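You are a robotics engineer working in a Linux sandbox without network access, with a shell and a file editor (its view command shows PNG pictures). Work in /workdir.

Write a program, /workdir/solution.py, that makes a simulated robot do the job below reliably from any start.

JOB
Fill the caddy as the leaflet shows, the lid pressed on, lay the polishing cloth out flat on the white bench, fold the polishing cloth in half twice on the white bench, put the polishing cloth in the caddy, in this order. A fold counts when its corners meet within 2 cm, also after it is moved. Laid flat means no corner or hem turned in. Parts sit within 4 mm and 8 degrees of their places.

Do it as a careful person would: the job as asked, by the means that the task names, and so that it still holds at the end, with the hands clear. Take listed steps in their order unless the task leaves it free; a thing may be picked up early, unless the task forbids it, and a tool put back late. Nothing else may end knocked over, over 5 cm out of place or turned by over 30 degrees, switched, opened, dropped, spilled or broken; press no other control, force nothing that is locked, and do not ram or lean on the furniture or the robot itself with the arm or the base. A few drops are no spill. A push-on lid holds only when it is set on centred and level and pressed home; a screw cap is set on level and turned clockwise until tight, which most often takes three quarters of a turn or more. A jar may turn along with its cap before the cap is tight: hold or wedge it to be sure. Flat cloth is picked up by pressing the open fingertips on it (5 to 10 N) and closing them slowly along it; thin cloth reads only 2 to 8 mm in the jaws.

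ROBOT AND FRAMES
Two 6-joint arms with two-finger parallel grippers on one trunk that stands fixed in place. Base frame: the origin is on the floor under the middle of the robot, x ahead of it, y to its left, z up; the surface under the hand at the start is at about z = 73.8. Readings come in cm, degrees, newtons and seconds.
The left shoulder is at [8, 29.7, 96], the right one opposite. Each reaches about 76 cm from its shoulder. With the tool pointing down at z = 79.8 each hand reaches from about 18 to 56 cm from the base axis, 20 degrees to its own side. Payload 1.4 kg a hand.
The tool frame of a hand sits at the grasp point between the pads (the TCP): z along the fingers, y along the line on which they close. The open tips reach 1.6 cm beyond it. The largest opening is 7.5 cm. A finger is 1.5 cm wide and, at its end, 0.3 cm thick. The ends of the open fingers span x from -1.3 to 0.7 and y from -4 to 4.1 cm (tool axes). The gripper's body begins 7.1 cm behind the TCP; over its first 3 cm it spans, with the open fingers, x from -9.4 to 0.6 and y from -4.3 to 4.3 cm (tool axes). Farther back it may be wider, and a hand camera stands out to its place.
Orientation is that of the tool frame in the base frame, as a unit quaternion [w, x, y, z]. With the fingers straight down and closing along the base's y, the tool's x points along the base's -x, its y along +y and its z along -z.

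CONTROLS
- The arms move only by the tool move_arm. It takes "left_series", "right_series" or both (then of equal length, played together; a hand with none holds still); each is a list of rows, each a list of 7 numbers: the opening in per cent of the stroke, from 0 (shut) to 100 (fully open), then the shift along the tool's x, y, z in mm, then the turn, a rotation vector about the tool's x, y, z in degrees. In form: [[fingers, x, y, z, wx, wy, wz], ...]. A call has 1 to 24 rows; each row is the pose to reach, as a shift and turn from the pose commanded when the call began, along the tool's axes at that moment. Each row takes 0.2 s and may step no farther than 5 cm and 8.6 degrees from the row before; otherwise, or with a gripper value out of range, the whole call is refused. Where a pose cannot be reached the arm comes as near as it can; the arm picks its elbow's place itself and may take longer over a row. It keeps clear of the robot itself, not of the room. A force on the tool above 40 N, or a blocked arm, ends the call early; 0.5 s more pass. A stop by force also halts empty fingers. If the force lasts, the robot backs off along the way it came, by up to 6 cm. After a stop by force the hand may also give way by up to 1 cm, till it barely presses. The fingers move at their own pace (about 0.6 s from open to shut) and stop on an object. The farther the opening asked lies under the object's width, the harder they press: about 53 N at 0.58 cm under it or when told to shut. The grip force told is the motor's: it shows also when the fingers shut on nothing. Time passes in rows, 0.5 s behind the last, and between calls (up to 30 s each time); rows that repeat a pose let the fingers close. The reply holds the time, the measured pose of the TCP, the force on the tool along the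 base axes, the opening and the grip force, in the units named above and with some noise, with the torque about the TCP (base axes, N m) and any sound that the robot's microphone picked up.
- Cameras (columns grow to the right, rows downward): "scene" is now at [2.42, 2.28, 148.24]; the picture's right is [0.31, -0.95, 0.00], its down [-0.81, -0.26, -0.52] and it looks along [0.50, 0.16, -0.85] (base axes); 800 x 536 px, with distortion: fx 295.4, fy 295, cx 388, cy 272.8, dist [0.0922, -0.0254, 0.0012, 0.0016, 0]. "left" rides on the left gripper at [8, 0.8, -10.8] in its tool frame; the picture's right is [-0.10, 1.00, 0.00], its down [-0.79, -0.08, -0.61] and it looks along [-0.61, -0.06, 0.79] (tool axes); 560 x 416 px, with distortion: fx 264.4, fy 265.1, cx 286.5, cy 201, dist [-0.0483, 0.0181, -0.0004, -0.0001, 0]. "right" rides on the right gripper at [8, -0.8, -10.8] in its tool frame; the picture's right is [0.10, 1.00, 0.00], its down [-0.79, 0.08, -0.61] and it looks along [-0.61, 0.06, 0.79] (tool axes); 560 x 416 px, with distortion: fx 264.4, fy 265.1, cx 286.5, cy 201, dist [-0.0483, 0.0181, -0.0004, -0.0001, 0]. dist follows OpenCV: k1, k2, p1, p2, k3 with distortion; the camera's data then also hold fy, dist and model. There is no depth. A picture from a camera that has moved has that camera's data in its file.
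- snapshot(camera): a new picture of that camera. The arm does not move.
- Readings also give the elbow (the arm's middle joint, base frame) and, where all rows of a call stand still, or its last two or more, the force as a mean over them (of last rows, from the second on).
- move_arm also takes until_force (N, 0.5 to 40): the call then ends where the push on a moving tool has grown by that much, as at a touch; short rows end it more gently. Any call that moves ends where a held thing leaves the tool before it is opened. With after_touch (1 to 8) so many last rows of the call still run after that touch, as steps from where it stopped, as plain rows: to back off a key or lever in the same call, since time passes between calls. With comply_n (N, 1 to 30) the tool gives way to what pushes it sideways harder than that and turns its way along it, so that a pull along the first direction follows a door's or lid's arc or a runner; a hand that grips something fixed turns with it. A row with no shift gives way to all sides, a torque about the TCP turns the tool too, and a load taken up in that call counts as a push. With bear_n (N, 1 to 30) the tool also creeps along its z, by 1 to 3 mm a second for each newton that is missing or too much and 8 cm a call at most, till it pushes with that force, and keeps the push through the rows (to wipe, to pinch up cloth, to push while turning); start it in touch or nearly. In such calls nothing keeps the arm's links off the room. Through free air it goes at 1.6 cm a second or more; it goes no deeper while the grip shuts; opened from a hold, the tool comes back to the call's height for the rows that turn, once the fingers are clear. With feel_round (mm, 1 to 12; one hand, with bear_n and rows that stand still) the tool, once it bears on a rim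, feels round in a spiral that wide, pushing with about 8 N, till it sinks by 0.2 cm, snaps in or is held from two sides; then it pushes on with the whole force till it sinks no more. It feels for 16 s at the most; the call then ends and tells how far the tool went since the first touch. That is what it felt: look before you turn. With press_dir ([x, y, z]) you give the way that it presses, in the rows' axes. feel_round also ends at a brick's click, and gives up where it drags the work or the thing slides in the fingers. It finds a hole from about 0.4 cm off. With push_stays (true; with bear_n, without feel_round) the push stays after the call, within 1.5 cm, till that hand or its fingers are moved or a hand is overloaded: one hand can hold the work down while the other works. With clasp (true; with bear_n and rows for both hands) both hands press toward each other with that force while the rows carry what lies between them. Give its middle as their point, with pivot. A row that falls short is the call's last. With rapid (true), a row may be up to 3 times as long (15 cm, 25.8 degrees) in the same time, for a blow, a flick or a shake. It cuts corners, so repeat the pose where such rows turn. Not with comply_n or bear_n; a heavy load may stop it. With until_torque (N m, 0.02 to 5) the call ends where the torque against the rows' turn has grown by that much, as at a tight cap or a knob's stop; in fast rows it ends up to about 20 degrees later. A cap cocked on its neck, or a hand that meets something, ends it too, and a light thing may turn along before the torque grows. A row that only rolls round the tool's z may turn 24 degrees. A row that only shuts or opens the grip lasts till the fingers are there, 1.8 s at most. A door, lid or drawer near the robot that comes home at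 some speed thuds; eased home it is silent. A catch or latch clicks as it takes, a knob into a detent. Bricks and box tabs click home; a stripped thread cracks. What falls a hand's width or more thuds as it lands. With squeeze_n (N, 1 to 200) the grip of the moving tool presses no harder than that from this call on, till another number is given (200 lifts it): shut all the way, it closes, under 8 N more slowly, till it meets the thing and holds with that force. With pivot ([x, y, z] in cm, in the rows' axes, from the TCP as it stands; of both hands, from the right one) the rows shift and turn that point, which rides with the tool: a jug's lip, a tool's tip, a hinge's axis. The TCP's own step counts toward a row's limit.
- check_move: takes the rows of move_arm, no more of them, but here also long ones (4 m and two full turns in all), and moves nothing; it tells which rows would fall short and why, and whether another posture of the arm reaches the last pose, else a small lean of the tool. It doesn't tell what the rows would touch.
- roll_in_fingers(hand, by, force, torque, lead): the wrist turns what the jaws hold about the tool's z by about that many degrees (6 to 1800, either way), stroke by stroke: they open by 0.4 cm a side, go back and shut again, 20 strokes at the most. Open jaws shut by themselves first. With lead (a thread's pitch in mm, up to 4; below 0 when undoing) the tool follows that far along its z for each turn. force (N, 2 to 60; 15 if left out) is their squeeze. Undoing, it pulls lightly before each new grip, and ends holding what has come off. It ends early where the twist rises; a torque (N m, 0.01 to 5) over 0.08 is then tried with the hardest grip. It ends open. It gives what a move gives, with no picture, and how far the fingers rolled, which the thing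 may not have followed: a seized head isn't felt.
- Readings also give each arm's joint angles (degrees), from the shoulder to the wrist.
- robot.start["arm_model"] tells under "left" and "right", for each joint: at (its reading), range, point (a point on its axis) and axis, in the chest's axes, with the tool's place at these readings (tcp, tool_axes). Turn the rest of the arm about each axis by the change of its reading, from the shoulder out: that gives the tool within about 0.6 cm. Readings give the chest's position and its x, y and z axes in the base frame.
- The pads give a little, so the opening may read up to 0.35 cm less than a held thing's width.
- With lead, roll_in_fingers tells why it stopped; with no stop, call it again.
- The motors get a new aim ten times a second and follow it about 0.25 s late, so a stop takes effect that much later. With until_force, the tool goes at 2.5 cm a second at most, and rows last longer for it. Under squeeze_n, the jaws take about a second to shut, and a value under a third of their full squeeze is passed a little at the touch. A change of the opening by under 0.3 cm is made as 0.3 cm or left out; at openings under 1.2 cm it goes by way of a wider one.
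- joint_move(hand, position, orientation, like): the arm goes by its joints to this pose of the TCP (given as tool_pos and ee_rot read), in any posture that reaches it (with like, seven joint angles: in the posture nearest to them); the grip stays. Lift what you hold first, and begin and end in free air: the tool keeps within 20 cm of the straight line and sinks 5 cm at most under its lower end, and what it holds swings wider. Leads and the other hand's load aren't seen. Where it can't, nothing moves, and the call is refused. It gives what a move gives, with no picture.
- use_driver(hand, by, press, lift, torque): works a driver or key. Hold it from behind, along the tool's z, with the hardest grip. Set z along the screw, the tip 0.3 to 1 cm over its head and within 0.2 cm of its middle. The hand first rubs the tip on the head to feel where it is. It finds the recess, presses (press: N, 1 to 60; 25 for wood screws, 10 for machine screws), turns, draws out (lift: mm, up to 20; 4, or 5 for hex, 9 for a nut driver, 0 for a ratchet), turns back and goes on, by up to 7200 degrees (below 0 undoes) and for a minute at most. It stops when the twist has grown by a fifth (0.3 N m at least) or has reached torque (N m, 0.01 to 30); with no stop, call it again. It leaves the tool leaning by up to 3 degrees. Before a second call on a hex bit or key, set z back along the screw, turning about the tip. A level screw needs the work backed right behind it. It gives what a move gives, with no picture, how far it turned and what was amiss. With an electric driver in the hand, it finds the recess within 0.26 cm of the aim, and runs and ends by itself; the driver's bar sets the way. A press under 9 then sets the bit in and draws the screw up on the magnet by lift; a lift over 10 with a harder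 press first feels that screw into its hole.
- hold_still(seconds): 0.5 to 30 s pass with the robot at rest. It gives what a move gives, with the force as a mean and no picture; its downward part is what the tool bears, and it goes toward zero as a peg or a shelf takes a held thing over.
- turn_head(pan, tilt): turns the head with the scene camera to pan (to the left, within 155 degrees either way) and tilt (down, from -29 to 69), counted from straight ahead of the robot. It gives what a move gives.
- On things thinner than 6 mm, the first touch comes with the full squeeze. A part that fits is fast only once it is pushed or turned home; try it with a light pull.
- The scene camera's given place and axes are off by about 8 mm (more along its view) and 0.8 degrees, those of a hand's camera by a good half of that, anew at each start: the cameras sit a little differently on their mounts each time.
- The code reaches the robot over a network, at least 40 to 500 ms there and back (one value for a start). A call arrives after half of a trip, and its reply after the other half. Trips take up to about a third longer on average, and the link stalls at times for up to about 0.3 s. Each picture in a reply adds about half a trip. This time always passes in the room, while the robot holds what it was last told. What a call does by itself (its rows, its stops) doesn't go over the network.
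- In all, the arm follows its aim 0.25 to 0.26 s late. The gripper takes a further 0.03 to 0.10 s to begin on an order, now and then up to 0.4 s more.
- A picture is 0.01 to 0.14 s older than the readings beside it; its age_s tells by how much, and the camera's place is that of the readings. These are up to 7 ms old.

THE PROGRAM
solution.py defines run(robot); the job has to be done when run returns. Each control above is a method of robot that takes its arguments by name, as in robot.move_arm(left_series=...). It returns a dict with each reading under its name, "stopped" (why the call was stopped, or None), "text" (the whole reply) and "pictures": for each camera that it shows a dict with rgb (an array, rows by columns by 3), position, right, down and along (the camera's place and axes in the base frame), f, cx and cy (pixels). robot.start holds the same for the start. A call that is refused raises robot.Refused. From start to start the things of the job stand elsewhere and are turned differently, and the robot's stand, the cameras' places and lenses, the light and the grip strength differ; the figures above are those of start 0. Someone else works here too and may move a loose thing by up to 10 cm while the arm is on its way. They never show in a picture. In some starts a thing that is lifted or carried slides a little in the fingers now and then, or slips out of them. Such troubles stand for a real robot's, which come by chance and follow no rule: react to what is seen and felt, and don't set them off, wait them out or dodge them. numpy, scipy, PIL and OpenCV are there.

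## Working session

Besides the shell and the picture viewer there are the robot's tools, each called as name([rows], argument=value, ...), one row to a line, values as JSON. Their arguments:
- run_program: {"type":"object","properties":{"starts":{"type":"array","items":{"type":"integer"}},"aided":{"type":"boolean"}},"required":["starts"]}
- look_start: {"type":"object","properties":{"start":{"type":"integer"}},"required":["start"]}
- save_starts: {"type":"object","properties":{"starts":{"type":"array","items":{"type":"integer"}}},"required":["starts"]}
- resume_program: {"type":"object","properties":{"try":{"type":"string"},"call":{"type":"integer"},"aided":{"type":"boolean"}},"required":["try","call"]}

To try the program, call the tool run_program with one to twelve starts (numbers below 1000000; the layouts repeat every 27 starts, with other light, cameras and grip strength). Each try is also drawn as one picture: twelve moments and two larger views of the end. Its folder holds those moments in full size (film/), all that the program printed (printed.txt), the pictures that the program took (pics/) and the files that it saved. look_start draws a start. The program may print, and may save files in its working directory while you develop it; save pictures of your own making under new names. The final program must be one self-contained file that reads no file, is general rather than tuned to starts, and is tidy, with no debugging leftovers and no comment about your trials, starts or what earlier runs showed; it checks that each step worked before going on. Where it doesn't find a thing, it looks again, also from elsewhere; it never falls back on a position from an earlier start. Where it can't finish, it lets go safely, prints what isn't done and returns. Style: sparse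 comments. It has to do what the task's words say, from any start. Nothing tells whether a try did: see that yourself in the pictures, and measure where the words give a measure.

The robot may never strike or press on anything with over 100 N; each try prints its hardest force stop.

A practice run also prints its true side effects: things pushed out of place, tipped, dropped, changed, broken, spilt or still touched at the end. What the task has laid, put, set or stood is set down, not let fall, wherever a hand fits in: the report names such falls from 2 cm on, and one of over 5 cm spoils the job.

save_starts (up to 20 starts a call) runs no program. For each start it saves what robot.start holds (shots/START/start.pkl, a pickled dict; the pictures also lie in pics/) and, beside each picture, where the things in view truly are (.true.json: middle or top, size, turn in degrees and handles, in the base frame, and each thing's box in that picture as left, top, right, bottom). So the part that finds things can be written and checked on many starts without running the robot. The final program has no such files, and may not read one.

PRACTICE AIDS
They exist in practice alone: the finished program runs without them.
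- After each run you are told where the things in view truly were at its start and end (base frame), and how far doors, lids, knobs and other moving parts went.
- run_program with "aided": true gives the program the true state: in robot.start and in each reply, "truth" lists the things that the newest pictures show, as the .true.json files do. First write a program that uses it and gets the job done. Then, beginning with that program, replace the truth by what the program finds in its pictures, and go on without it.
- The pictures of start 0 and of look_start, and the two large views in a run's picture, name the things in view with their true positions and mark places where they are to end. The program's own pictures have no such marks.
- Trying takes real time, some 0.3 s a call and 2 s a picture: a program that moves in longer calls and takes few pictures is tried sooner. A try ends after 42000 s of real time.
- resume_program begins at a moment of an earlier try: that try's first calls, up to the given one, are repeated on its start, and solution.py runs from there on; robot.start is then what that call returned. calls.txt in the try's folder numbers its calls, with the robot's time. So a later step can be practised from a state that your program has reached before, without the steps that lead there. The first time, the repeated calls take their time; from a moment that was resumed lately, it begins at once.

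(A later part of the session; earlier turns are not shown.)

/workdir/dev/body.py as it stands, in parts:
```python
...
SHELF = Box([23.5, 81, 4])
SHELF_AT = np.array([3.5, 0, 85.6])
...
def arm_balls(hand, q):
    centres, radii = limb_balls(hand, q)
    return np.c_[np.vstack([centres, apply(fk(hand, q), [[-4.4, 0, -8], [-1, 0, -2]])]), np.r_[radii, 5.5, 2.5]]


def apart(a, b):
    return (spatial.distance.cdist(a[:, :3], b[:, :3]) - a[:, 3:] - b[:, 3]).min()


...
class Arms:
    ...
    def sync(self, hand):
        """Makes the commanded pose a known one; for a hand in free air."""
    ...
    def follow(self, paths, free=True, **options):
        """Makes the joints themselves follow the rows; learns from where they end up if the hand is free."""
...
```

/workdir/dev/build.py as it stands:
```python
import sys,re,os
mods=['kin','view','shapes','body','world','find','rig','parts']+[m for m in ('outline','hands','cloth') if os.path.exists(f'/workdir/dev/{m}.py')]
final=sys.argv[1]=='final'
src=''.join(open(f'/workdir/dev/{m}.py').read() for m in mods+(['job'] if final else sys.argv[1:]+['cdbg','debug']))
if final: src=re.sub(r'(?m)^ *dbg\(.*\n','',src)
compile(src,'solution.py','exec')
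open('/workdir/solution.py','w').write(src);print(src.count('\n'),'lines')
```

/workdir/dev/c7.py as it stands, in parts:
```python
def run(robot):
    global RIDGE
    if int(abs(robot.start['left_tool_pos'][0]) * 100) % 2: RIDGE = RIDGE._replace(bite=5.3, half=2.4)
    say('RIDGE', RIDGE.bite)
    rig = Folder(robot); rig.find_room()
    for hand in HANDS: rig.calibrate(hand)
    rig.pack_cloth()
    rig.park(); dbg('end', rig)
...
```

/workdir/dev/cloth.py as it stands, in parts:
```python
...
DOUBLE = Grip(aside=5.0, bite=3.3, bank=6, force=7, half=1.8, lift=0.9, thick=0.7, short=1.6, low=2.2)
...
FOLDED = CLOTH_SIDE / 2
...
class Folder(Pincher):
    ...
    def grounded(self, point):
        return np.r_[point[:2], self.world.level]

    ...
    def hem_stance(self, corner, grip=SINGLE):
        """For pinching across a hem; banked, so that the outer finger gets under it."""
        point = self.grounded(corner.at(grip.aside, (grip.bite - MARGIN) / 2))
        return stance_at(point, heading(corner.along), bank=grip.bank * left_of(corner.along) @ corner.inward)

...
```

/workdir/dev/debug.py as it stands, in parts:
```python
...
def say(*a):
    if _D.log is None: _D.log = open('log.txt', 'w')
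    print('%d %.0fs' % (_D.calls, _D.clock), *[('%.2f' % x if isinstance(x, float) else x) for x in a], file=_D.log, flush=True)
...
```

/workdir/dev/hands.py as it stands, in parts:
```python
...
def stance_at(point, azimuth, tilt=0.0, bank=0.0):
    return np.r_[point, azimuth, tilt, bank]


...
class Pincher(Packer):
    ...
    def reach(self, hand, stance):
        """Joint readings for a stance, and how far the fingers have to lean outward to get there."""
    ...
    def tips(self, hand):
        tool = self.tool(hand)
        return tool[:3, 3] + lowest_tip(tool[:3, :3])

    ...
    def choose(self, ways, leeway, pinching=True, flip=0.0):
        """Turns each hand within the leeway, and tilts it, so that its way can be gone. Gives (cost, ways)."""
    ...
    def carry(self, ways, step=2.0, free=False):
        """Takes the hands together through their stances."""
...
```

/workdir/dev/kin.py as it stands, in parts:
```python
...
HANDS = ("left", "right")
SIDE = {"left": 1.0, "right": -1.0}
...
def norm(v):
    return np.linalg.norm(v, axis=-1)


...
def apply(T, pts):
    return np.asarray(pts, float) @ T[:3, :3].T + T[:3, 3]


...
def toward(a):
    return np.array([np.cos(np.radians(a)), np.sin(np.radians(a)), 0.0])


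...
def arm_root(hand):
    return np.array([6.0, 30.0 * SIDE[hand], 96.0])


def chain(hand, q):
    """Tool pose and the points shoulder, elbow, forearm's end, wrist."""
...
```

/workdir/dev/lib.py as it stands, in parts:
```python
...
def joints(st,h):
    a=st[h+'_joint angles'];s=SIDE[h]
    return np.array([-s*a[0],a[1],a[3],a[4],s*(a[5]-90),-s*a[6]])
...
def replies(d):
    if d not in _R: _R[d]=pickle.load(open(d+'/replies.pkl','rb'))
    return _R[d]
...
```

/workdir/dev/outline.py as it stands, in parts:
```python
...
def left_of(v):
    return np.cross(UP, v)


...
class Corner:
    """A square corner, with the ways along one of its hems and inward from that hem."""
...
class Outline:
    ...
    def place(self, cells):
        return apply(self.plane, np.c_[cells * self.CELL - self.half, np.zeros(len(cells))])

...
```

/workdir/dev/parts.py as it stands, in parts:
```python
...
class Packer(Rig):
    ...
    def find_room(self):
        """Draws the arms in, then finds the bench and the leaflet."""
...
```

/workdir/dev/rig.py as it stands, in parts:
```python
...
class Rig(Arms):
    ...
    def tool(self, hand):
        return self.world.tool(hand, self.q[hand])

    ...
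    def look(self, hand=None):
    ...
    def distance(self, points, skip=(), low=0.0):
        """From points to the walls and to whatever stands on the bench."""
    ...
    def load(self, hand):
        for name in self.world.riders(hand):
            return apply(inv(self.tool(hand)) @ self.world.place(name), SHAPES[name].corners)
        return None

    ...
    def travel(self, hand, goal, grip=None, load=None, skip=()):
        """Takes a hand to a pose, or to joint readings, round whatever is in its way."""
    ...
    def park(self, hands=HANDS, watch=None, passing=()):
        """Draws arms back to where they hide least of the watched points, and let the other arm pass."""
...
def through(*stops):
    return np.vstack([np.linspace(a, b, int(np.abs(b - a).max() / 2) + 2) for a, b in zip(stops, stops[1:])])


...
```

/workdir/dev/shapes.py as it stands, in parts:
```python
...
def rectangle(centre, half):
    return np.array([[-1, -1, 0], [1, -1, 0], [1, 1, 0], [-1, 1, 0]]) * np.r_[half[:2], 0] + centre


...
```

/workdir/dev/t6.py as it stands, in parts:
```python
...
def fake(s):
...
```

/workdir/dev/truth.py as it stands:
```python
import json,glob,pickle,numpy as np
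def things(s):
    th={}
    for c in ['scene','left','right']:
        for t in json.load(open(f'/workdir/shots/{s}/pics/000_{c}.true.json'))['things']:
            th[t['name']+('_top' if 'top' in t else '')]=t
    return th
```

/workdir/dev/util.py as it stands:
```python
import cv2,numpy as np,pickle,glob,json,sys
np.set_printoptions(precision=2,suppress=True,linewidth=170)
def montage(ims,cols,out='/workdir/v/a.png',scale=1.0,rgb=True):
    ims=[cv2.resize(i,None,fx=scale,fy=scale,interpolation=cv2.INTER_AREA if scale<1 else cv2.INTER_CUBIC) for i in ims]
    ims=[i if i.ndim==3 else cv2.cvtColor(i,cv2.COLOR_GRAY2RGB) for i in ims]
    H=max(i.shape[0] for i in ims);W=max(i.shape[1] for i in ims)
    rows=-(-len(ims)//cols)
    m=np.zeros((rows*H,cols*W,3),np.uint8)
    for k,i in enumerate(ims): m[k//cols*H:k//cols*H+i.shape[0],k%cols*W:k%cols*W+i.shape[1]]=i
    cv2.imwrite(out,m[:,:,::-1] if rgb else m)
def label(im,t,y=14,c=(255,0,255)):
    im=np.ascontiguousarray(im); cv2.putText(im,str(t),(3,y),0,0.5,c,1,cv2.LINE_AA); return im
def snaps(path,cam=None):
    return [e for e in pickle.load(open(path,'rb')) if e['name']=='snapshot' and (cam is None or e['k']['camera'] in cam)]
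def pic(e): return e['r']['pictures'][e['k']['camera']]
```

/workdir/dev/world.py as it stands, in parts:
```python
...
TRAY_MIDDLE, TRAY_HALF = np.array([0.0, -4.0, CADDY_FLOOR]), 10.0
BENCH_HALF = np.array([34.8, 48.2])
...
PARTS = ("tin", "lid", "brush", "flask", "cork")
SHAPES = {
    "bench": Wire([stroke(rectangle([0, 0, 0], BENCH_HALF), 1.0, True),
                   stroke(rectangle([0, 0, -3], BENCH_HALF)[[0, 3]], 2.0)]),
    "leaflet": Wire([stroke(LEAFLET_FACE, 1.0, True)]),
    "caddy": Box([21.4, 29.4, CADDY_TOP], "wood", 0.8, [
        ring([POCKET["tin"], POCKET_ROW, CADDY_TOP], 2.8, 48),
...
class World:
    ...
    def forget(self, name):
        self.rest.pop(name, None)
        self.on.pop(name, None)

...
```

View /workdir/v/a.png

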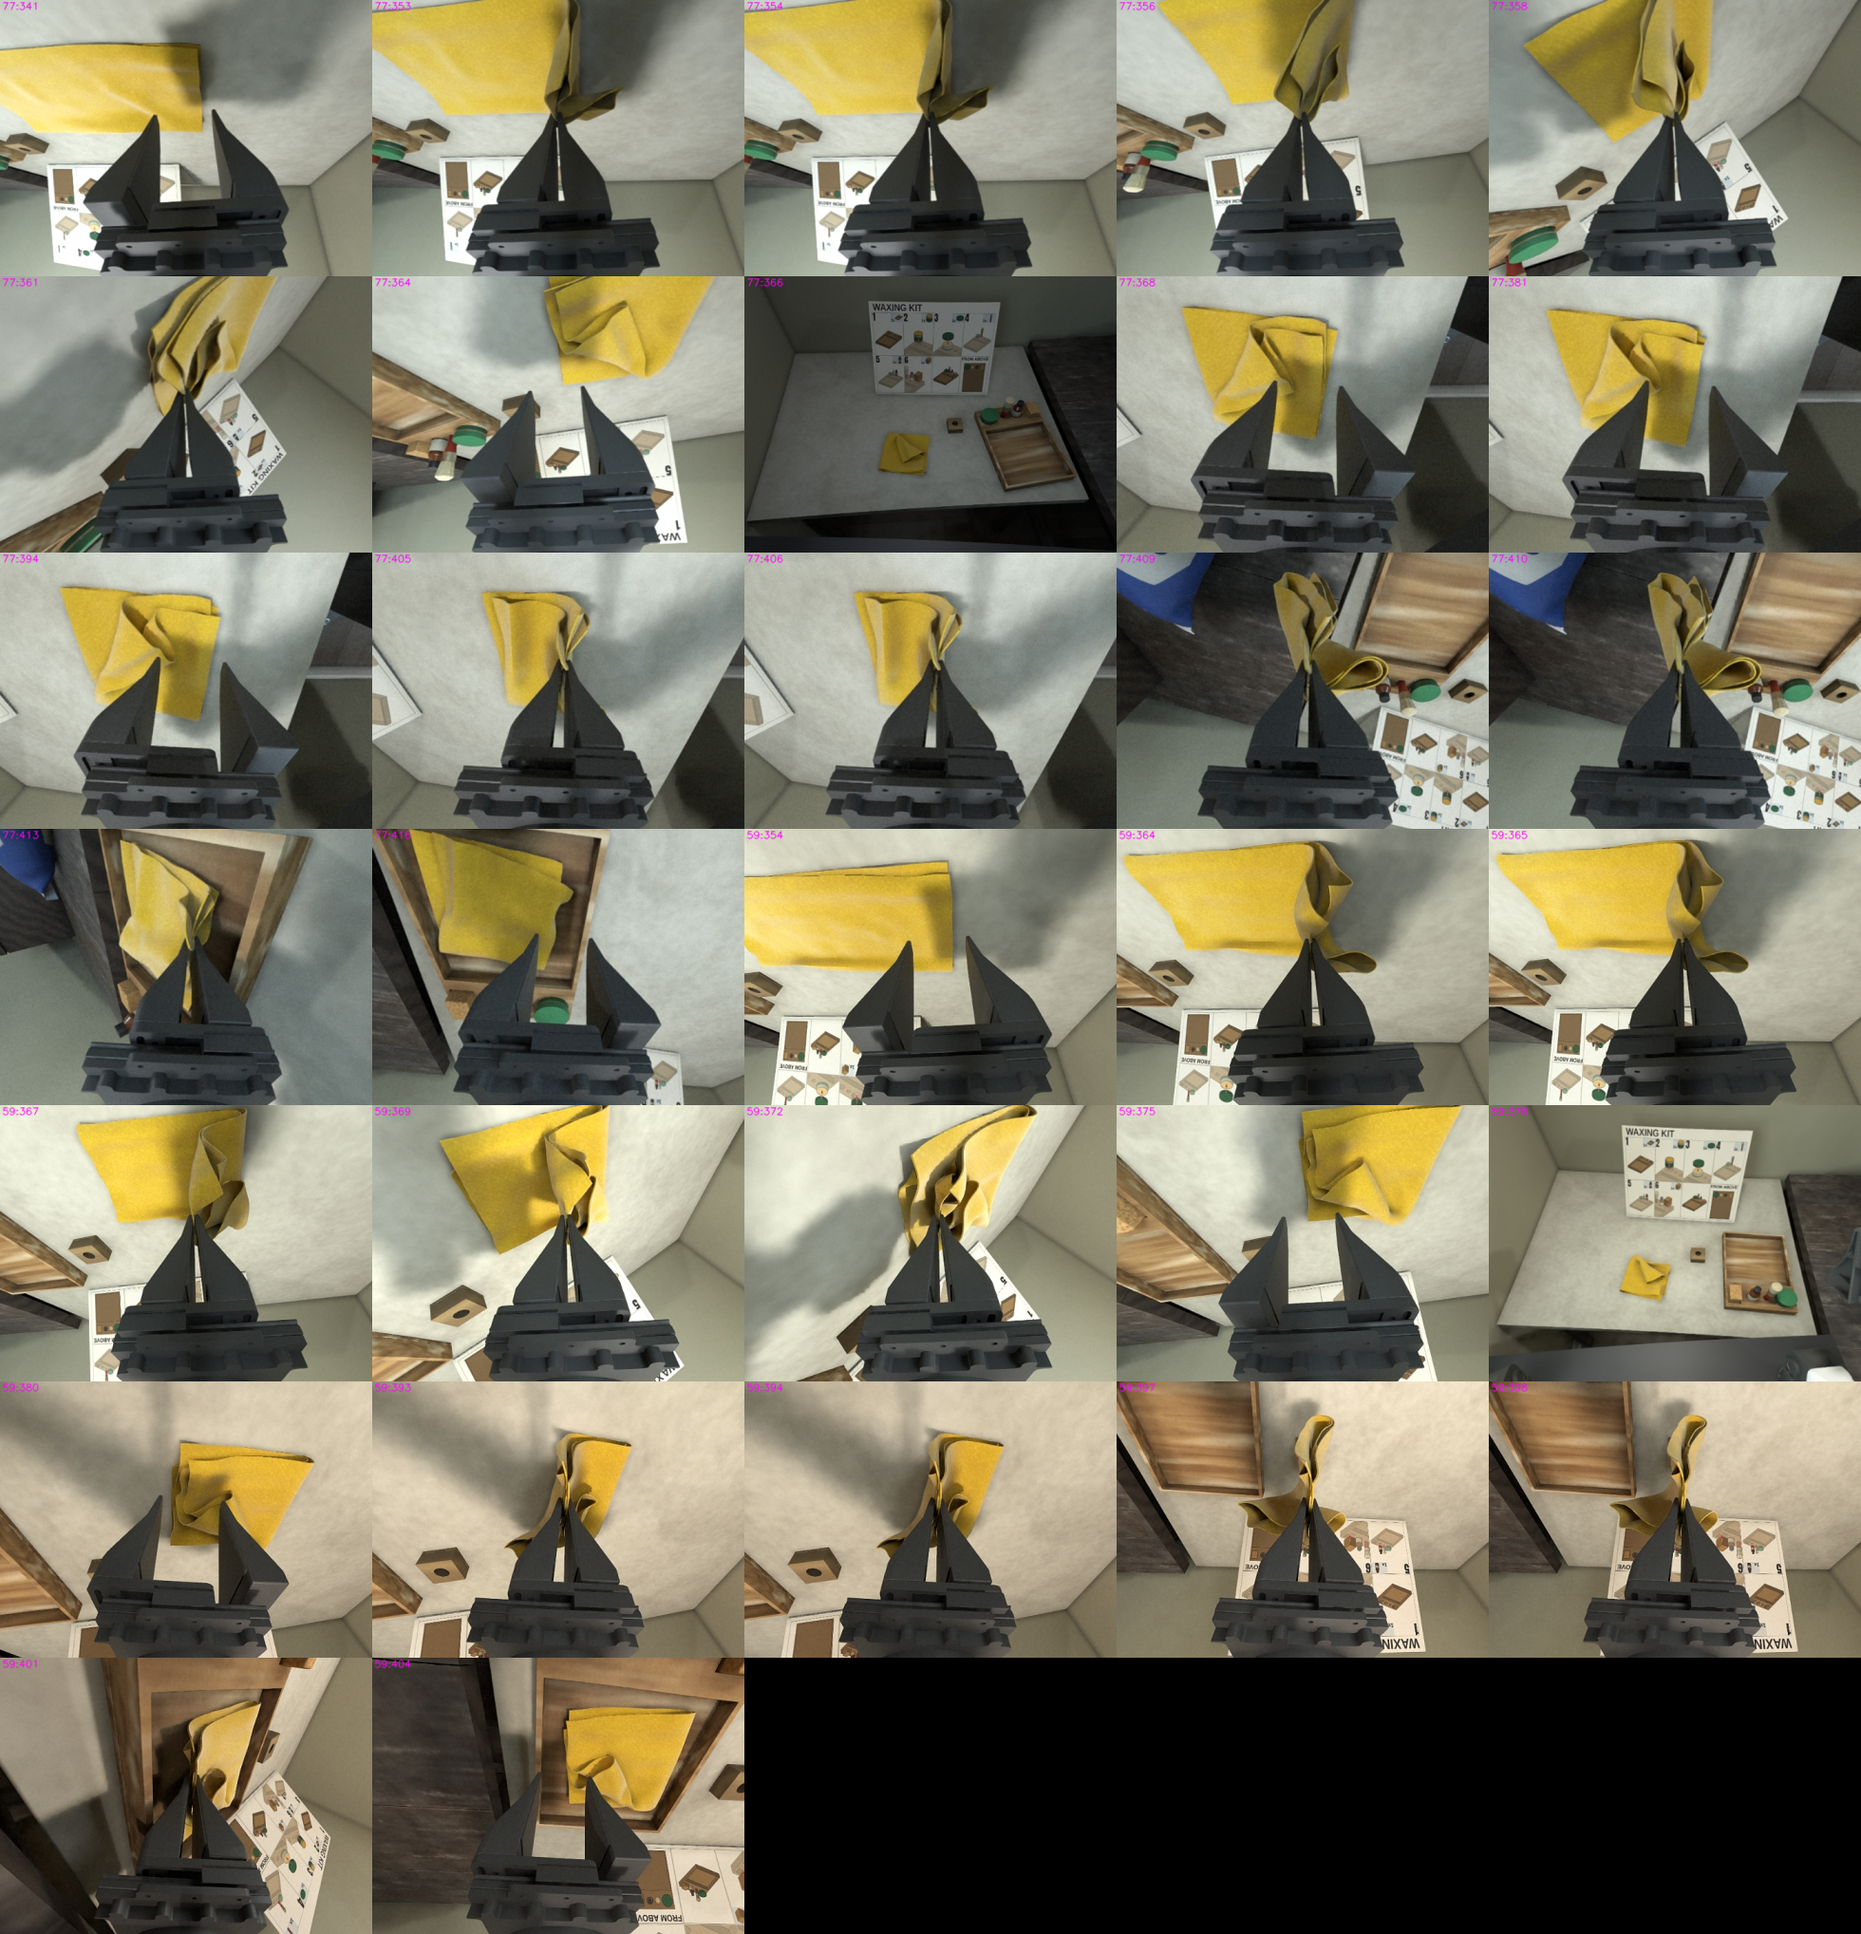

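```bash
cd /workdir/dev; sed -n '/^JOINT_MIN/,$p' kin.py; grep -n "def tool_axes" -A6 *.py | head -12; cat t6.py; cat t20.py
```

```text
JOINT_MIN = np.array([-145.0, -52, 16, -87, -86, -116])
JOINT_MAX = np.array([145.0, 116, 172, 87, 86, 116])


def arm_root(hand):
    return np.array([6.0, 30.0 * SIDE[hand], 96.0])


def chain(hand, q):
    """Tool pose and the points shoulder, elbow, forearm's end, wrist."""
    R = rot_z(q[0])
    shoulder = arm_root(hand) + R[:, 0] * SHOULDER_OUT
    R = R @ rot_y(q[1])
    elbow = shoulder + R[:, 2] * UPPER_ARM
    R = R @ rot_y(q[2] - 90)
    fore = elbow + R @ FOREARM
    R = R @ rot_y(q[3])
    wrist = fore + R[:, 0] * WRIST_LINK
    R = R @ rot_z(q[4]) @ rot_x(q[5]) @ TOOL_AT_ZERO
    return pose(R, wrist + R @ WRIST_TO_TCP), np.array([shoulder, elbow, fore, wrist])


def fk(hand, q):
    return chain(hand, q)[0]


def ik(hand, T, strict=True):
    R = T[:3, :3]
    w = T[:3, 3] - R @ WRIST_TO_TCP - arm_root(hand)
    q1 = heading(w)
    M = rot_z(-q1) @ R @ TOOL_AT_ZERO.T
    q5 = np.degrees(np.arcsin(np.clip(M[1, 0], -1, 1)))
    pitch = np.degrees(np.arctan2(-M[2, 0], M[0, 0]))
    q6 = np.degrees(np.arctan2(-M[1, 2], M[1, 1]))
    out = np.hypot(w[0], w[1]) - SHOULDER_OUT - WRIST_LINK * np.cos(np.radians(pitch))
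    up = w[2] + WRIST_LINK * np.sin(np.radians(pitch))
    a, b = UPPER_ARM, norm(FOREARM)
    c = (out * out + up * up - a * a - b * b) / (2 * a * b)
    if strict and abs(c) > 1:
        return None
    bend = np.arccos(np.clip(c, -1, 1))
    q2 = np.degrees(np.arctan2(out, up) - np.arctan2(b * np.sin(bend), a + b * np.cos(bend)))
    q3 = np.degrees(bend + np.arctan2(FOREARM[2], FOREARM[0]))
    q = np.array([q1, q2, q3, wrap(pitch + 90 - q2 - q3), q5, q6])
    if strict and ((q < JOINT_MIN) | (q > JOINT_MAX)).any():
        return None
    return q


def jacobian(hand, q):
    """Shift (cm) and turn (degrees) of the tool in base axes for each degree of a joint."""
    T, (shoulder, elbow, fore, wrist) = chain(hand, q)
    plane = rot_z(q[0])
    axes = np.array([UP, plane[:, 1], plane[:, 1], plane[:, 1],
                     (plane @ rot_y(q[1] + q[2] + q[3] - 90))[:, 2], T[:3, 2]])
    at = np.array([arm_root(hand), shoulder, elbow, fore, wrist, wrist])
    return np.vstack([np.radians(np.cross(axes, T[:3, 3] - at)).T, axes.T])
kin.py:94:def tool_axes(azimuth, tilt):
kin.py-95-    """Jaws level, fingers leaning from straight down toward the azimuth."""
kin.py-96-    return rot_z(azimuth) @ rot_y(-tilt) @ np.diag([-1.0, 1.0, -1.0])
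kin.py-97-
kin.py-98-
kin.py-99-# ---------------------------------------------------------------- arm model
kin.py-100-
from lib import *
def fake(s):
    d=pickle.load(open(f'/workdir/shots/{s}/start.pkl','rb'));th=things(s)
    class R: start=d
    r=Packer.__new__(Packer);Arms.__init__(r,R);r.world=w=World({});w.q=r.q;tb=th['white bench_top']
    w.reset('bench',[*tb['top'][:2],tb['yaw']+90,tb['top'][2]],[.1]*4)
    for n,N in NAMES.items():
        if N in th: w.put(n,pose(rot_z(th[N]['yaw']*(n in('caddy','cork','stand'))),[*th[N]['centre'][:2],w.level]))
    if 'stand' not in w.on: w.put('stand',r.bench@pose(p=[-7,-13,0]))
    w.put('leaflet',r.bench@pose(p=[10,-7,0]))
    c=np.array(th['polishing cloth']['centre']) if 'polishing cloth' in th else None
    r.heap=np.zeros((0,3)) if c is None else c+np.random.default_rng(0).uniform(-1,1,(40,3))*[7,4,0]
    return r
if __name__=='__main__':
  def dbg(k,*a):
    global out
    if k=='plan':
        b=a[2];out+=' | %s %.1f'%(a[1],b[0])+(' %s t%d%s'%(b[1][0],b[2].tilt,' RELAY' if b[4] is not None else '') if len(b)>2 else ' (%d,%d)'%a[3:5])
  import lib;lib.dbg=dbg
  for s in map(int,sys.argv[1:]):
    r=fake(s);out='';t=time.time()
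    if 'caddy' not in r.world.on: print(s,'no caddy');continue
    for n in PARTS:
        if n in r.world.on:
            try: r.plan(n)
            except Trouble as e: pass
        r.world.put(n,r.seat(n),on='caddy')
    print(s,out,'%.0fs'%(time.time()-t))
from t6 import *
import lib
exec(open('cdbg.py').read())
class Sq(Outline):
    def __init__(s,T,half): s.q=apply(T,np.array([[-1,-1,0],[1,-1,0],[1,1,0],[-1,1,0]])*[*half,0])
    def quad(s): return s.q
def dbg(k,r,*a):
    global out
    if k=='lay': out+=' | %.1f'%a[0]+(' '+' '.join(_ways(r,a[1])) if V else '')
    if k=='sense': out+=' s%.1f'%a[0]
lib.dbg=dbg
V=sys.argv[1]=='v'
for s in map(int,sys.argv[2:]):
    r=fake(s);r.__class__=Folder;r.heap=r.heap[:0];t=time.time()
    for n in PARTS:
        if 'caddy' in r.world.on: r.world.put(n,r.seat(n),on='caddy')
        else: r.world.forget(n)
    S=r.site=r.find_site();out='%d site %s %d'%(s,_DL(r,S[:3,3])[:2].astype(int),round(heading((inv(r.bench)@S)[:3,0])))
    for sense in (1,-1):
        r.creased=S[:3,0]*sense
        try: r.plan_doubling(Sq(S,[14.85]*2))
        except Slip as e: out+=' | '+str(e)
    print(out,'%.0fs'%(time.time()-t),flush=True)
```

```bash
cd /workdir/dev; cat > t23.py <<'E'
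from t6 import *
ims=[]
for s in list(range(27))+[53,56,71]:
    r=fake(s);S=2.2;im=np.full((int(100*S),int(130*S),3),255,np.uint8)
    def px(P): return np.round(np.c_[(65-P[:,1])*S,(95-P[:,0])*S]).astype(np.int32)
    def poly(P,c,t=1): cv2.polylines(im,[cv2.convexHull(px(P))],True,c,t)
    poly(apply(r.bench,rectangle([0,0,0],BENCH_HALF)),(0,0,0));poly(SHELF.corners+SHELF_AT,(150,150,150))
    for n,c in (('caddy',(200,100,0)),('stand',(255,0,0))):
        if n in r.world.on: poly(apply(r.world.place(n),SHAPES[n].corners),c,2)
    if 'caddy' in r.world.on: cv2.circle(im,tuple(px(apply(r.world.place('caddy'),TRAY_MIDDLE[None]))[0].tolist()),4,(200,100,0),-1)
    for n in PARTS:
        if n in r.world.on: cv2.circle(im,tuple(px(r.world.place(n)[None,:3,3])[0].tolist()),3,(0,160,0),-1)
    for h in HANDS:
        for R in (1,50): cv2.circle(im,tuple(px(arm_root(h)[None])[0].tolist()),int(R*S),(0,0,255),1)
    ims.append(label(im,s))
montage(ims,6)
E
python t23.py
```

```text
(no output)
```

View /workdir/v/a.png

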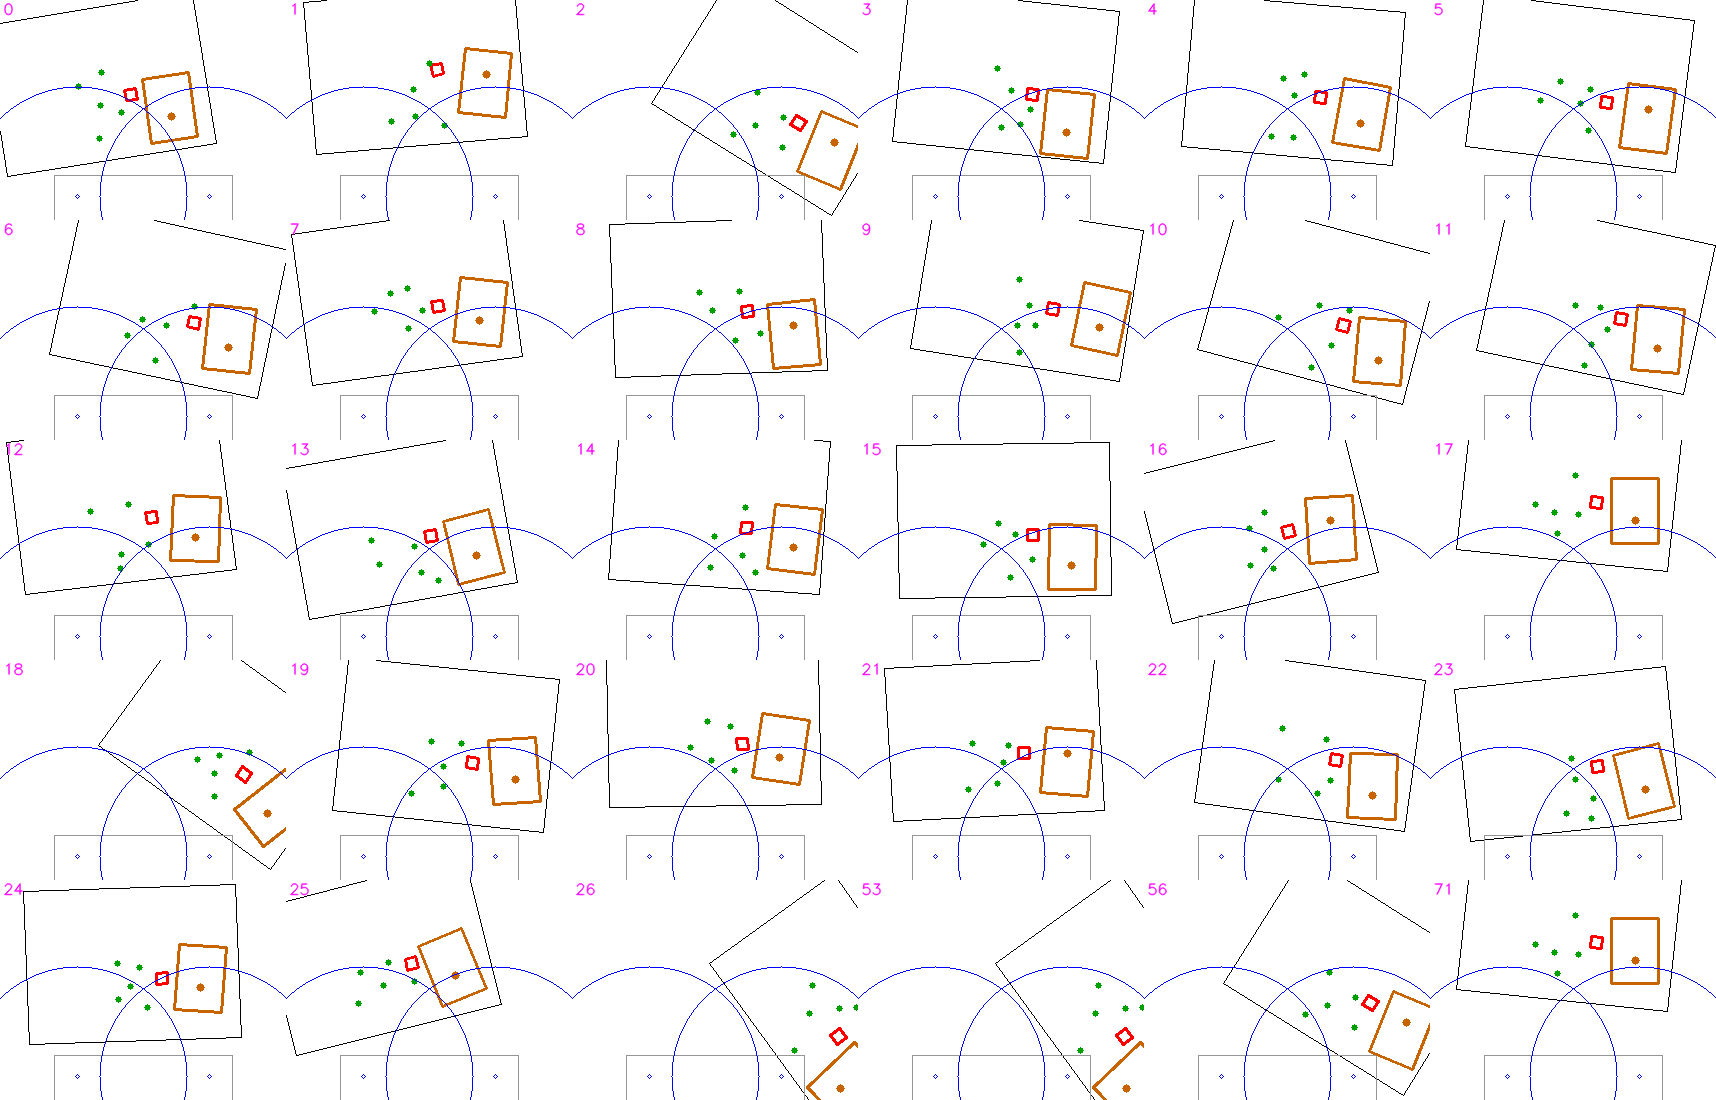

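```bash
cd /workdir/dev; cat > t24.py <<'E'
from t6 import *
r=fake(15);r.__class__=Folder;r.heap=r.heap[:0]
for n in PARTS+('stand','caddy','leaflet'): r.world.forget(n)
G=DOUBLE._replace(aside=float(sys.argv[1]))
def ends(p,th):
    i=toward(th);l=left_of(i);p=r.grounded(np.r_[p,0])
    return {h:Corner(p+l*SIDE[h]*FOLDED/2,-l*SIDE[h],i) for h in HANDS}
t=time.time()
for th in map(int,sys.argv[2:]):
  print('theta',th,'  y= 16 8 0 -8 -16')
  for x in (58,52,46,40,34,28):
    out='%d '%x
    for y in (16,8,0,-8,-16):
        c,w=r.choose({h:[r.hem_stance(e,G)] for h,e in ends([x,y],th).items()},16,flip=0.5)
        out+=' %5.1f'%c+(' (%3d %3d)'%(w['left'][0,4],w['right'][0,4]) if w else ' '*10)
    print(out,flush=True)
print(time.time()-t)
E
(python t24.py 2.2 0 30 > o1.txt &  python t24.py 2.2 60 90 > o2.txt; wait); cat o1.txt o2.txt
```

```text
theta 0   y= 16 8 0 -8 -16
58    4.8 (-35  46)   2.4 (-35  46)   3.0 ( 46 -35)   2.4 ( 46 -35)   4.8 ( 46 -35)
52    3.0 ( 46  46)   2.5 (-35  46)   3.0 ( 46  46)   2.5 ( 46 -35)   3.0 ( 46  46)
46    3.0 ( 46  46)   3.0 ( 46  46)   3.0 ( 46  46)   2.7 ( 46 -35)   3.0 ( 46  46)
40    3.0 ( 46  46)   3.0 ( 46  46)   3.0 ( 46  46)   3.0 ( 46  46)   3.0 ( 46  46)
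34    3.0 ( 46  46)   3.0 ( 46  46)   3.0 ( 46  46)   3.0 ( 46  46)   3.0 ( 46  46)
28    3.0 ( 46  46)   3.0 ( 46  46)   3.0 ( 46  46)   3.0 ( 46  46)   3.0 ( 46  46)
theta 30   y= 16 8 0 -8 -16
58    inf             inf             inf             inf             inf          
52    inf             inf             inf             inf             inf          
46    4.8 ( 46 -35)   2.2 ( 46 -35)   3.2 ( 46  46)   inf             2.2 ( 46 -35)
40    2.4 ( 46 -35)   3.0 ( 46  46)   3.0 ( 46  46)   inf             inf          
34    2.8 ( 46 -35)   2.4 ( 46 -35)   3.0 ( 46  46)   3.8 ( 46  46)   inf          
28    inf             inf             inf             inf             inf          
9.55107069015503
theta 60   y= 16 8 0 -8 -16
58    inf             inf             inf             inf             inf          
52    inf             inf             inf             inf             inf          
46    inf             inf             inf             inf             inf          
40    inf             inf             inf             2.9 ( 46 -35)   2.9 ( 46 -35)
34    inf             inf             inf             inf             inf          
28    inf             inf             inf             inf             inf          
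theta 90   y= 16 8 0 -8 -16
58    inf             inf             inf             inf             inf          
52    inf             inf             inf             inf             inf          
46    inf             inf             inf             inf             inf          
40    inf             inf             inf             inf             inf          
34    inf             inf             inf             inf             inf          
28    inf             inf             inf             inf             inf          
14.228265285491943
```

```bash
cd /workdir/dev; cat > x7.py <<'E'

def run(robot):
    rig = Folder(robot); rig.find_room(); rig.park()
    mid = np.array([40.0, 0, rig.world.level + 17])
    for th, L, R in ((0, (-90, 0, 0), (90, 0, 0)), (0, (-90, 24, 0), (90, 24, 0)), (0, (-90, 35, 0), (90, 35, 0)), (0, (-90, 46, 0), (90, 46, 0)), (0, (-90, 12, 0), (90, 46, 0)),
                     (0, (-90, 24, 40), (90, 24, 0)), (0, (-70, 24, 0), (110, 24, 0)), (0, (-70, 24, 0), (70, 24, 0)),
                     (90, (0, 35, 0), (0, 0, 0)), (90, (0, 24, -50), (0, 0, 0)), (90, (0, 24, 0), (0, 0, 50)), (90, (0, 24, -50), (0, 0, 50)), (0, (0, 20, 0), (0, 20, 0))):
        l = left_of(toward(th))
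        def at(sep): return {h: [stance_at(mid + l * SIDE[h] * sep / 2, *a)] for h, a in zip(HANDS, (L, R))}
        for h in HANDS: rig.synced[h] = False; rig.sync(h)
        for h, (s,) in at(30).items(): rig.stance[h] = s; rig.travel(h, rig.reach(h, s)[0], 0.0)
        why = rig.carry(at(3), 1.2)
        say('SEP', th, L, R, float(norm(rig.tips('left') - rig.tips('right'))), 'model', float(apart(*[arm_balls(h, rig.q[h]) for h in HANDS])), [rig.reach(h, np.r_[rig.tips(h), rig.stance[h][3:]])[1] for h in HANDS], [np.round(rig.tool(h)[:3, 2], 2) for h in HANDS], why)
        rig.look()
        rig.follow({h: [(q, 0.0) for q in through(rig.q[h], rig.reach(h, s)[0])[::3]] for h, (s,) in at(30).items()})
        rig.park()
E
python build.py x7
```

```text
2775 lines
```

run_program(starts=[15], aided=true)

```text
start 15: the program ran to its end; ended at 397 s after 156 calls; force stops 0; side effects: none; picture: runs/071_start15/film.png
truly, at the start (base frame, cm): caddy middle [42.0, -32.1, 76.4], turned -91.0 degrees; beeswax tin middle [47.7, 8.4, 77.1], turned -109.0 degrees; round wax brush middle [41.1, -14.2, 80.4], turned 171.0 degrees; small oil flask middle [57.3, 1.2, 79.1], turned -19.0 degrees; cork block middle [32.7, -3.9, 77.3], turned -162.0 degrees; tin lid middle [52.4, -6.5, 75.5], turned 87.0 degrees; polishing cloth middle [43.3, 31.1, 77.2], its own corners [[43.6, 26.4, 75.0], [51.1, 28.6, 76.0], [40.0, 34.3, 79.4], [31.0, 33.4, 75.1]], 20% lying open; white bench top [58.6, -1.3, 75.0], turned -89.0 degrees; caddy top [38.0, -32.0, 75.5], turned -91.0 degrees; brush stand middle [51.9, -14.5, 76.1], turned -89.0 degrees
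truly, at the end (base frame, cm): caddy middle [42.0, -32.1, 76.4], turned -91.0 degrees; beeswax tin middle [47.7, 8.4, 77.1], turned -109.0 degrees; round wax brush middle [41.1, -14.2, 80.4], turned 171.0 degrees; small oil flask middle [57.3, 1.2, 79.1], turned -19.0 degrees; cork block middle [32.7, -3.9, 77.3], turned -162.0 degrees; tin lid middle [52.4, -6.5, 75.5], turned 87.0 degrees; polishing cloth middle [43.3, 31.1, 77.2], its own corners [[43.6, 26.4, 75.0], [51.1, 28.6, 76.0], [40.0, 34.3, 79.4], [31.0, 33.4, 75.1]], 20% lying open; white bench top [58.6, -1.3, 75.0], turned -89.0 degrees; caddy top [38.0, -32.0, 75.5], turned -91.0 degrees
 real 252s
```

```bash
cd /workdir/dev; grep SEP ../runs/071_start15/log.txt | sed 's/array//g; s/  */ /g' | cut -c1-230
```

```text
14 24s SEP 0 (-90, 0, 0) (90, 0, 0) 27.10 model 6.75 [0, 0] [([-0.01, 0. , -1. ]), ([-0.01, -0.01, -1. ])] stopped in row 3 (left hand): the arm was blocked (arm near the other arm); the commanded pose is now the measured one
29 64s SEP 0 (-90, 24, 0) (90, 24, 0) 13.73 model 0.71 [0, 0] [([ 0. , -0.37, -0.93]), ([-0.01, 0.37, -0.93])] stopped in row 10 (left hand): the arm was blocked (hand on the other arm); the commanded pose is now the measured one
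42 98s SEP 0 (-90, 35, 0) (90, 35, 0) 9.67 model -0.12 [0, 0] [([ 0.01, -0.51, -0.86]), ([ 0.02, 0.51, -0.86])] None
51 123s SEP 0 (-90, 46, 0) (90, 46, 0) 4.44 model -0.05 [0, 0] [([ 0. , -0.71, -0.7 ]), ([ 0.01, 0.71, -0.71])] None
60 148s SEP 0 (-90, 12, 0) (90, 46, 0) 10.27 model -0.99 [0, 0] [([-0.01, -0.14, -0.99]), ([ 0.01, 0.7 , -0.72])] short: row 11 (row 11: the arm would meet the other arm; short by 1.0 cm and 0.0 degrees)
73 183s SEP 0 (-90, 24, 40) (90, 24, 0) 4.07 model -3.00 [0, 0] [([ 0.59, -0.4 , -0.7 ]), ([ 0.01, 0.39, -0.92])] None
82 208s SEP 0 (-70, 24, 0) (110, 24, 0) 14.49 model 1.26 [0, 0] [([ 0.13, -0.33, -0.94]), ([-0.14, 0.34, -0.93])] stopped in row 11 (left hand): the arm was blocked (hand on the other arm); the commanded pose is now the measured o
95 241s SEP 0 (-70, 24, 0) (70, 24, 0) 13.90 model 0.77 [0, 0] [([ 0.14, -0.34, -0.93]), ([ 0.13, 0.33, -0.94])] short: row 10 (row 10: the arm would meet the other arm; short by 1.3 cm and 0.0 degrees)
108 274s SEP 90 (0, 35, 0) (0, 0, 0) 16.57 model -0.54 [0, 16] [([ 0.51, -0. , -0.86]), ([ 0.27, 0.08, -0.96])] short: row 10 (row 10: the arm would meet the other arm; short by 0.4 cm and 0.0 degrees)
121 309s SEP 90 (0, 24, -50) (0, 0, 0) 3.02 model 0.24 [0, 5] [([ 0.41, -0.7 , -0.59]), ([ 0.08, 0.06, -1. ])] None
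130 332s SEP 90 (0, 24, 0) (0, 0, 50) 2.63 model 0.22 [0, 0] [([ 0.42, -0.01, -0.91]), ([-0.01, 0.76, -0.64])] None
139 356s SEP 90 (0, 24, -50) (0, 0, 50) 2.95 model 2.09 [0, 0] [([ 0.41, -0.7 , -0.58]), ([-0.01, 0.77, -0.64])] None
148 378s SEP 0 (0, 20, 0) (0, 20, 0) 17.35 model 6.31 [0, 0] [([ 0.34, 0. , -0.94]), ([ 0.33, -0. , -0.94])] stopped in row 8 (left hand): the arm was blocked (arm near the other arm); the commanded pose is now the measured one
```

```bash
cd /workdir/dev; cat > t25.py <<'E'
from lib import *
def segs(st):
    B=[]
    for h in HANDS:
        q=joints(st,h);T,P=chain(h,q);m=apply(T,[[-4.4,0,-11],[-4.4,0,-7],[0,0,0]])
        B.append([np.linspace(a,b,12) for a,b in ((P[1],P[2]),(P[2],P[3]),(P[3],m[0]),(m[0],m[1]))])
    return np.array([[spatial.distance.cdist(a,b).min() for b in B[1]] for a in B[0]])
ok=[]
for d in sorted(glob.glob('/workdir/runs/*/replies.pkl')):
    try: R=pickle.load(open(d,'rb'))
    except Exception: continue
    for k,e in enumerate(R):
        if not isinstance(e,tuple) or 'left_joint angles' not in e[2]: continue
        s=str(e[2].get('stopped'))
        if norm(np.subtract(e[2]['left_tool_pos'],e[2]['right_tool_pos']))>35 and 'other arm' not in s: continue
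        D=segs(e[2]);D=np.minimum(D,D.T)[np.triu_indices(4)]
        if 'other arm' in s: print(d[14:25],k,D.round(0),s[s.index('blocked'):][:40], e[2]['left_wrist_force'])
        else: ok.append((D,d[14:25],k))
A=np.array([o[0] for o in ok]);print(A.min(0).round(0),np.sort(A,0)[10].round(0),len(A))
for j in (1,4): print([(ok[i][1:],round(A[i,j],1)) for i in np.argsort(A[:,j])[:8]])
E
python t25.py; grep -n "SHOULDER_OUT\|WRIST_\|FOREARM =" kin.py | head -4; ./lg 71 15 10 16; ./lg 71 15 145 150
```

```text
022_start6/ 77 [14. 13. 13. 14. 13. 13. 13. 13. 13. 14.] blocked (arm near the other arm); the co [-0.4, 0.1, -0.4]
071_start15 14 [18. 18. 19. 22. 18. 18. 19. 18. 18. 18.] blocked (arm near the other arm); the co [2.9, -0.8, 1.1]
071_start15 29 [20. 20. 20. 21. 18. 17. 17. 14. 13. 11.] blocked (hand on the other arm); the com [3.0, -0.9, 0.7]
071_start15 82 [20. 19. 20. 21. 18. 17. 17. 14. 13. 12.] blocked (hand on the other arm); the com [3.3, -0.8, 1.1]
071_start15 148 [20. 19. 20. 22. 17. 17. 18. 17. 17. 17.] blocked (arm near the other arm); the co [3.0, -2.0, 1.5]
[13. 13. 12. 10. 13. 13. 10. 11.  9.  7.] [13. 13. 13. 12. 13. 13. 12. 13. 12. 11.] 17808
[(('022_start6/', 84), np.float64(12.5)), (('022_start6/', 83), np.float64(12.6)), (('022_start6/', 80), np.float64(12.6)), (('022_start6/', 76), np.float64(12.6)), (('046_start15', 273), np.float64(12.6)), (('046_start15', 268), np.float64(12.6)), (('066_start8/', 191), np.float64(12.6)), (('066_start8/', 190), np.float64(12.6))]
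[(('022_start6/', 84), np.float64(12.5)), (('022_start6/', 80), np.float64(12.6)), (('022_start6/', 83), np.float64(12.6)), (('022_start6/', 76), np.float64(12.6)), (('022_start6/', 41), np.float64(12.8)), (('022_start6/', 44), np.float64(12.8)), (('022_start6/', 43), np.float64(12.8)), (('022_start6/', 42), np.float64(12.8))]
101:SHOULDER_OUT, UPPER_ARM, WRIST_LINK = 2.0, 26.4, 7.4
102:FOREARM = np.array([24.5, 0.0, 6.0])
103:WRIST_TO_TCP = np.array([4.4, 0.0, 16.63])
116:    shoulder = arm_root(hand) + R[:, 0] * SHOULDER_OUT
11 14s route left 43 0.80 [2.6 2.6]
12 18s follow l n20 [ 0.08 0.14 -0.2 0.11 0.25 0.24] 
12 18s route right 43 0.80 [2.6 2.6]
13 23s follow r n20 [-0.38 -0.14 0.25 -0.16 0.25 0.27] 
14 24s ! {'stopped': 'stopped in row 3 (left hand): the arm was blocked (arm near the other arm); the commanded pose is
14 24s follow l n12 [ 12.66 -18.73 31.93 -10.69 -0.38 12.25] r n12 [-12.46 -18.46 31.56 -10.67 0.05 -12.3 ] stopped in r
14 24s SEP 0 (-90, 0, 0) (90, 0, 0) 27.10 model 6.75 [0, 0] [array([-0.01, 0. , -1. ]), array([-0.01, -0.01, -1. ])] stopped i
16 25s follow l n1 [-0.03 0.01 0.01 -0.02 -0. -0.03] r n1 [ 0. -0.06 0.08 0.01 0.11 -0.24] 
16 25s route left 44 0.80 [2.6 2.6]
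145 369s route left 37 0.80 [2.6 2.6]
146 372s follow l n14 [-0.06 -0.07 0.39 -0.49 -0.01 -0.17] 
146 372s route right 37 0.80 [2.6 2.6]
147 376s follow r n14 [-0.02 -0.2 0.26 -0.14 0.08 0.1 ] 
148 378s ! {'stopped': 'stopped in row 8 (left hand): the arm was blocked (arm near the other arm); the commanded pose is
148 378s follow l n12 [ 8.03 -10.47 15.82 -6.63 -2.45 7.82] r n12 [ -8.05 -10.05 15.51 -6.51 2.33 -7.83] stopped in
148 378s SEP 0 (0, 20, 0) (0, 20, 0) 17.35 model 6.31 [0, 0] [array([ 0.34, 0. , -0.94]), array([ 0.33, -0. , -0.94])] stopped 
150 379s follow l n2 [ 0.17 0.18 -0.22 0.42 -0. 0.26] r n2 [-0.18 -0.06 -0.03 0.12 0.01 -0.07] 
150 379s route left 38 0.80 [2.6 2.6]
```

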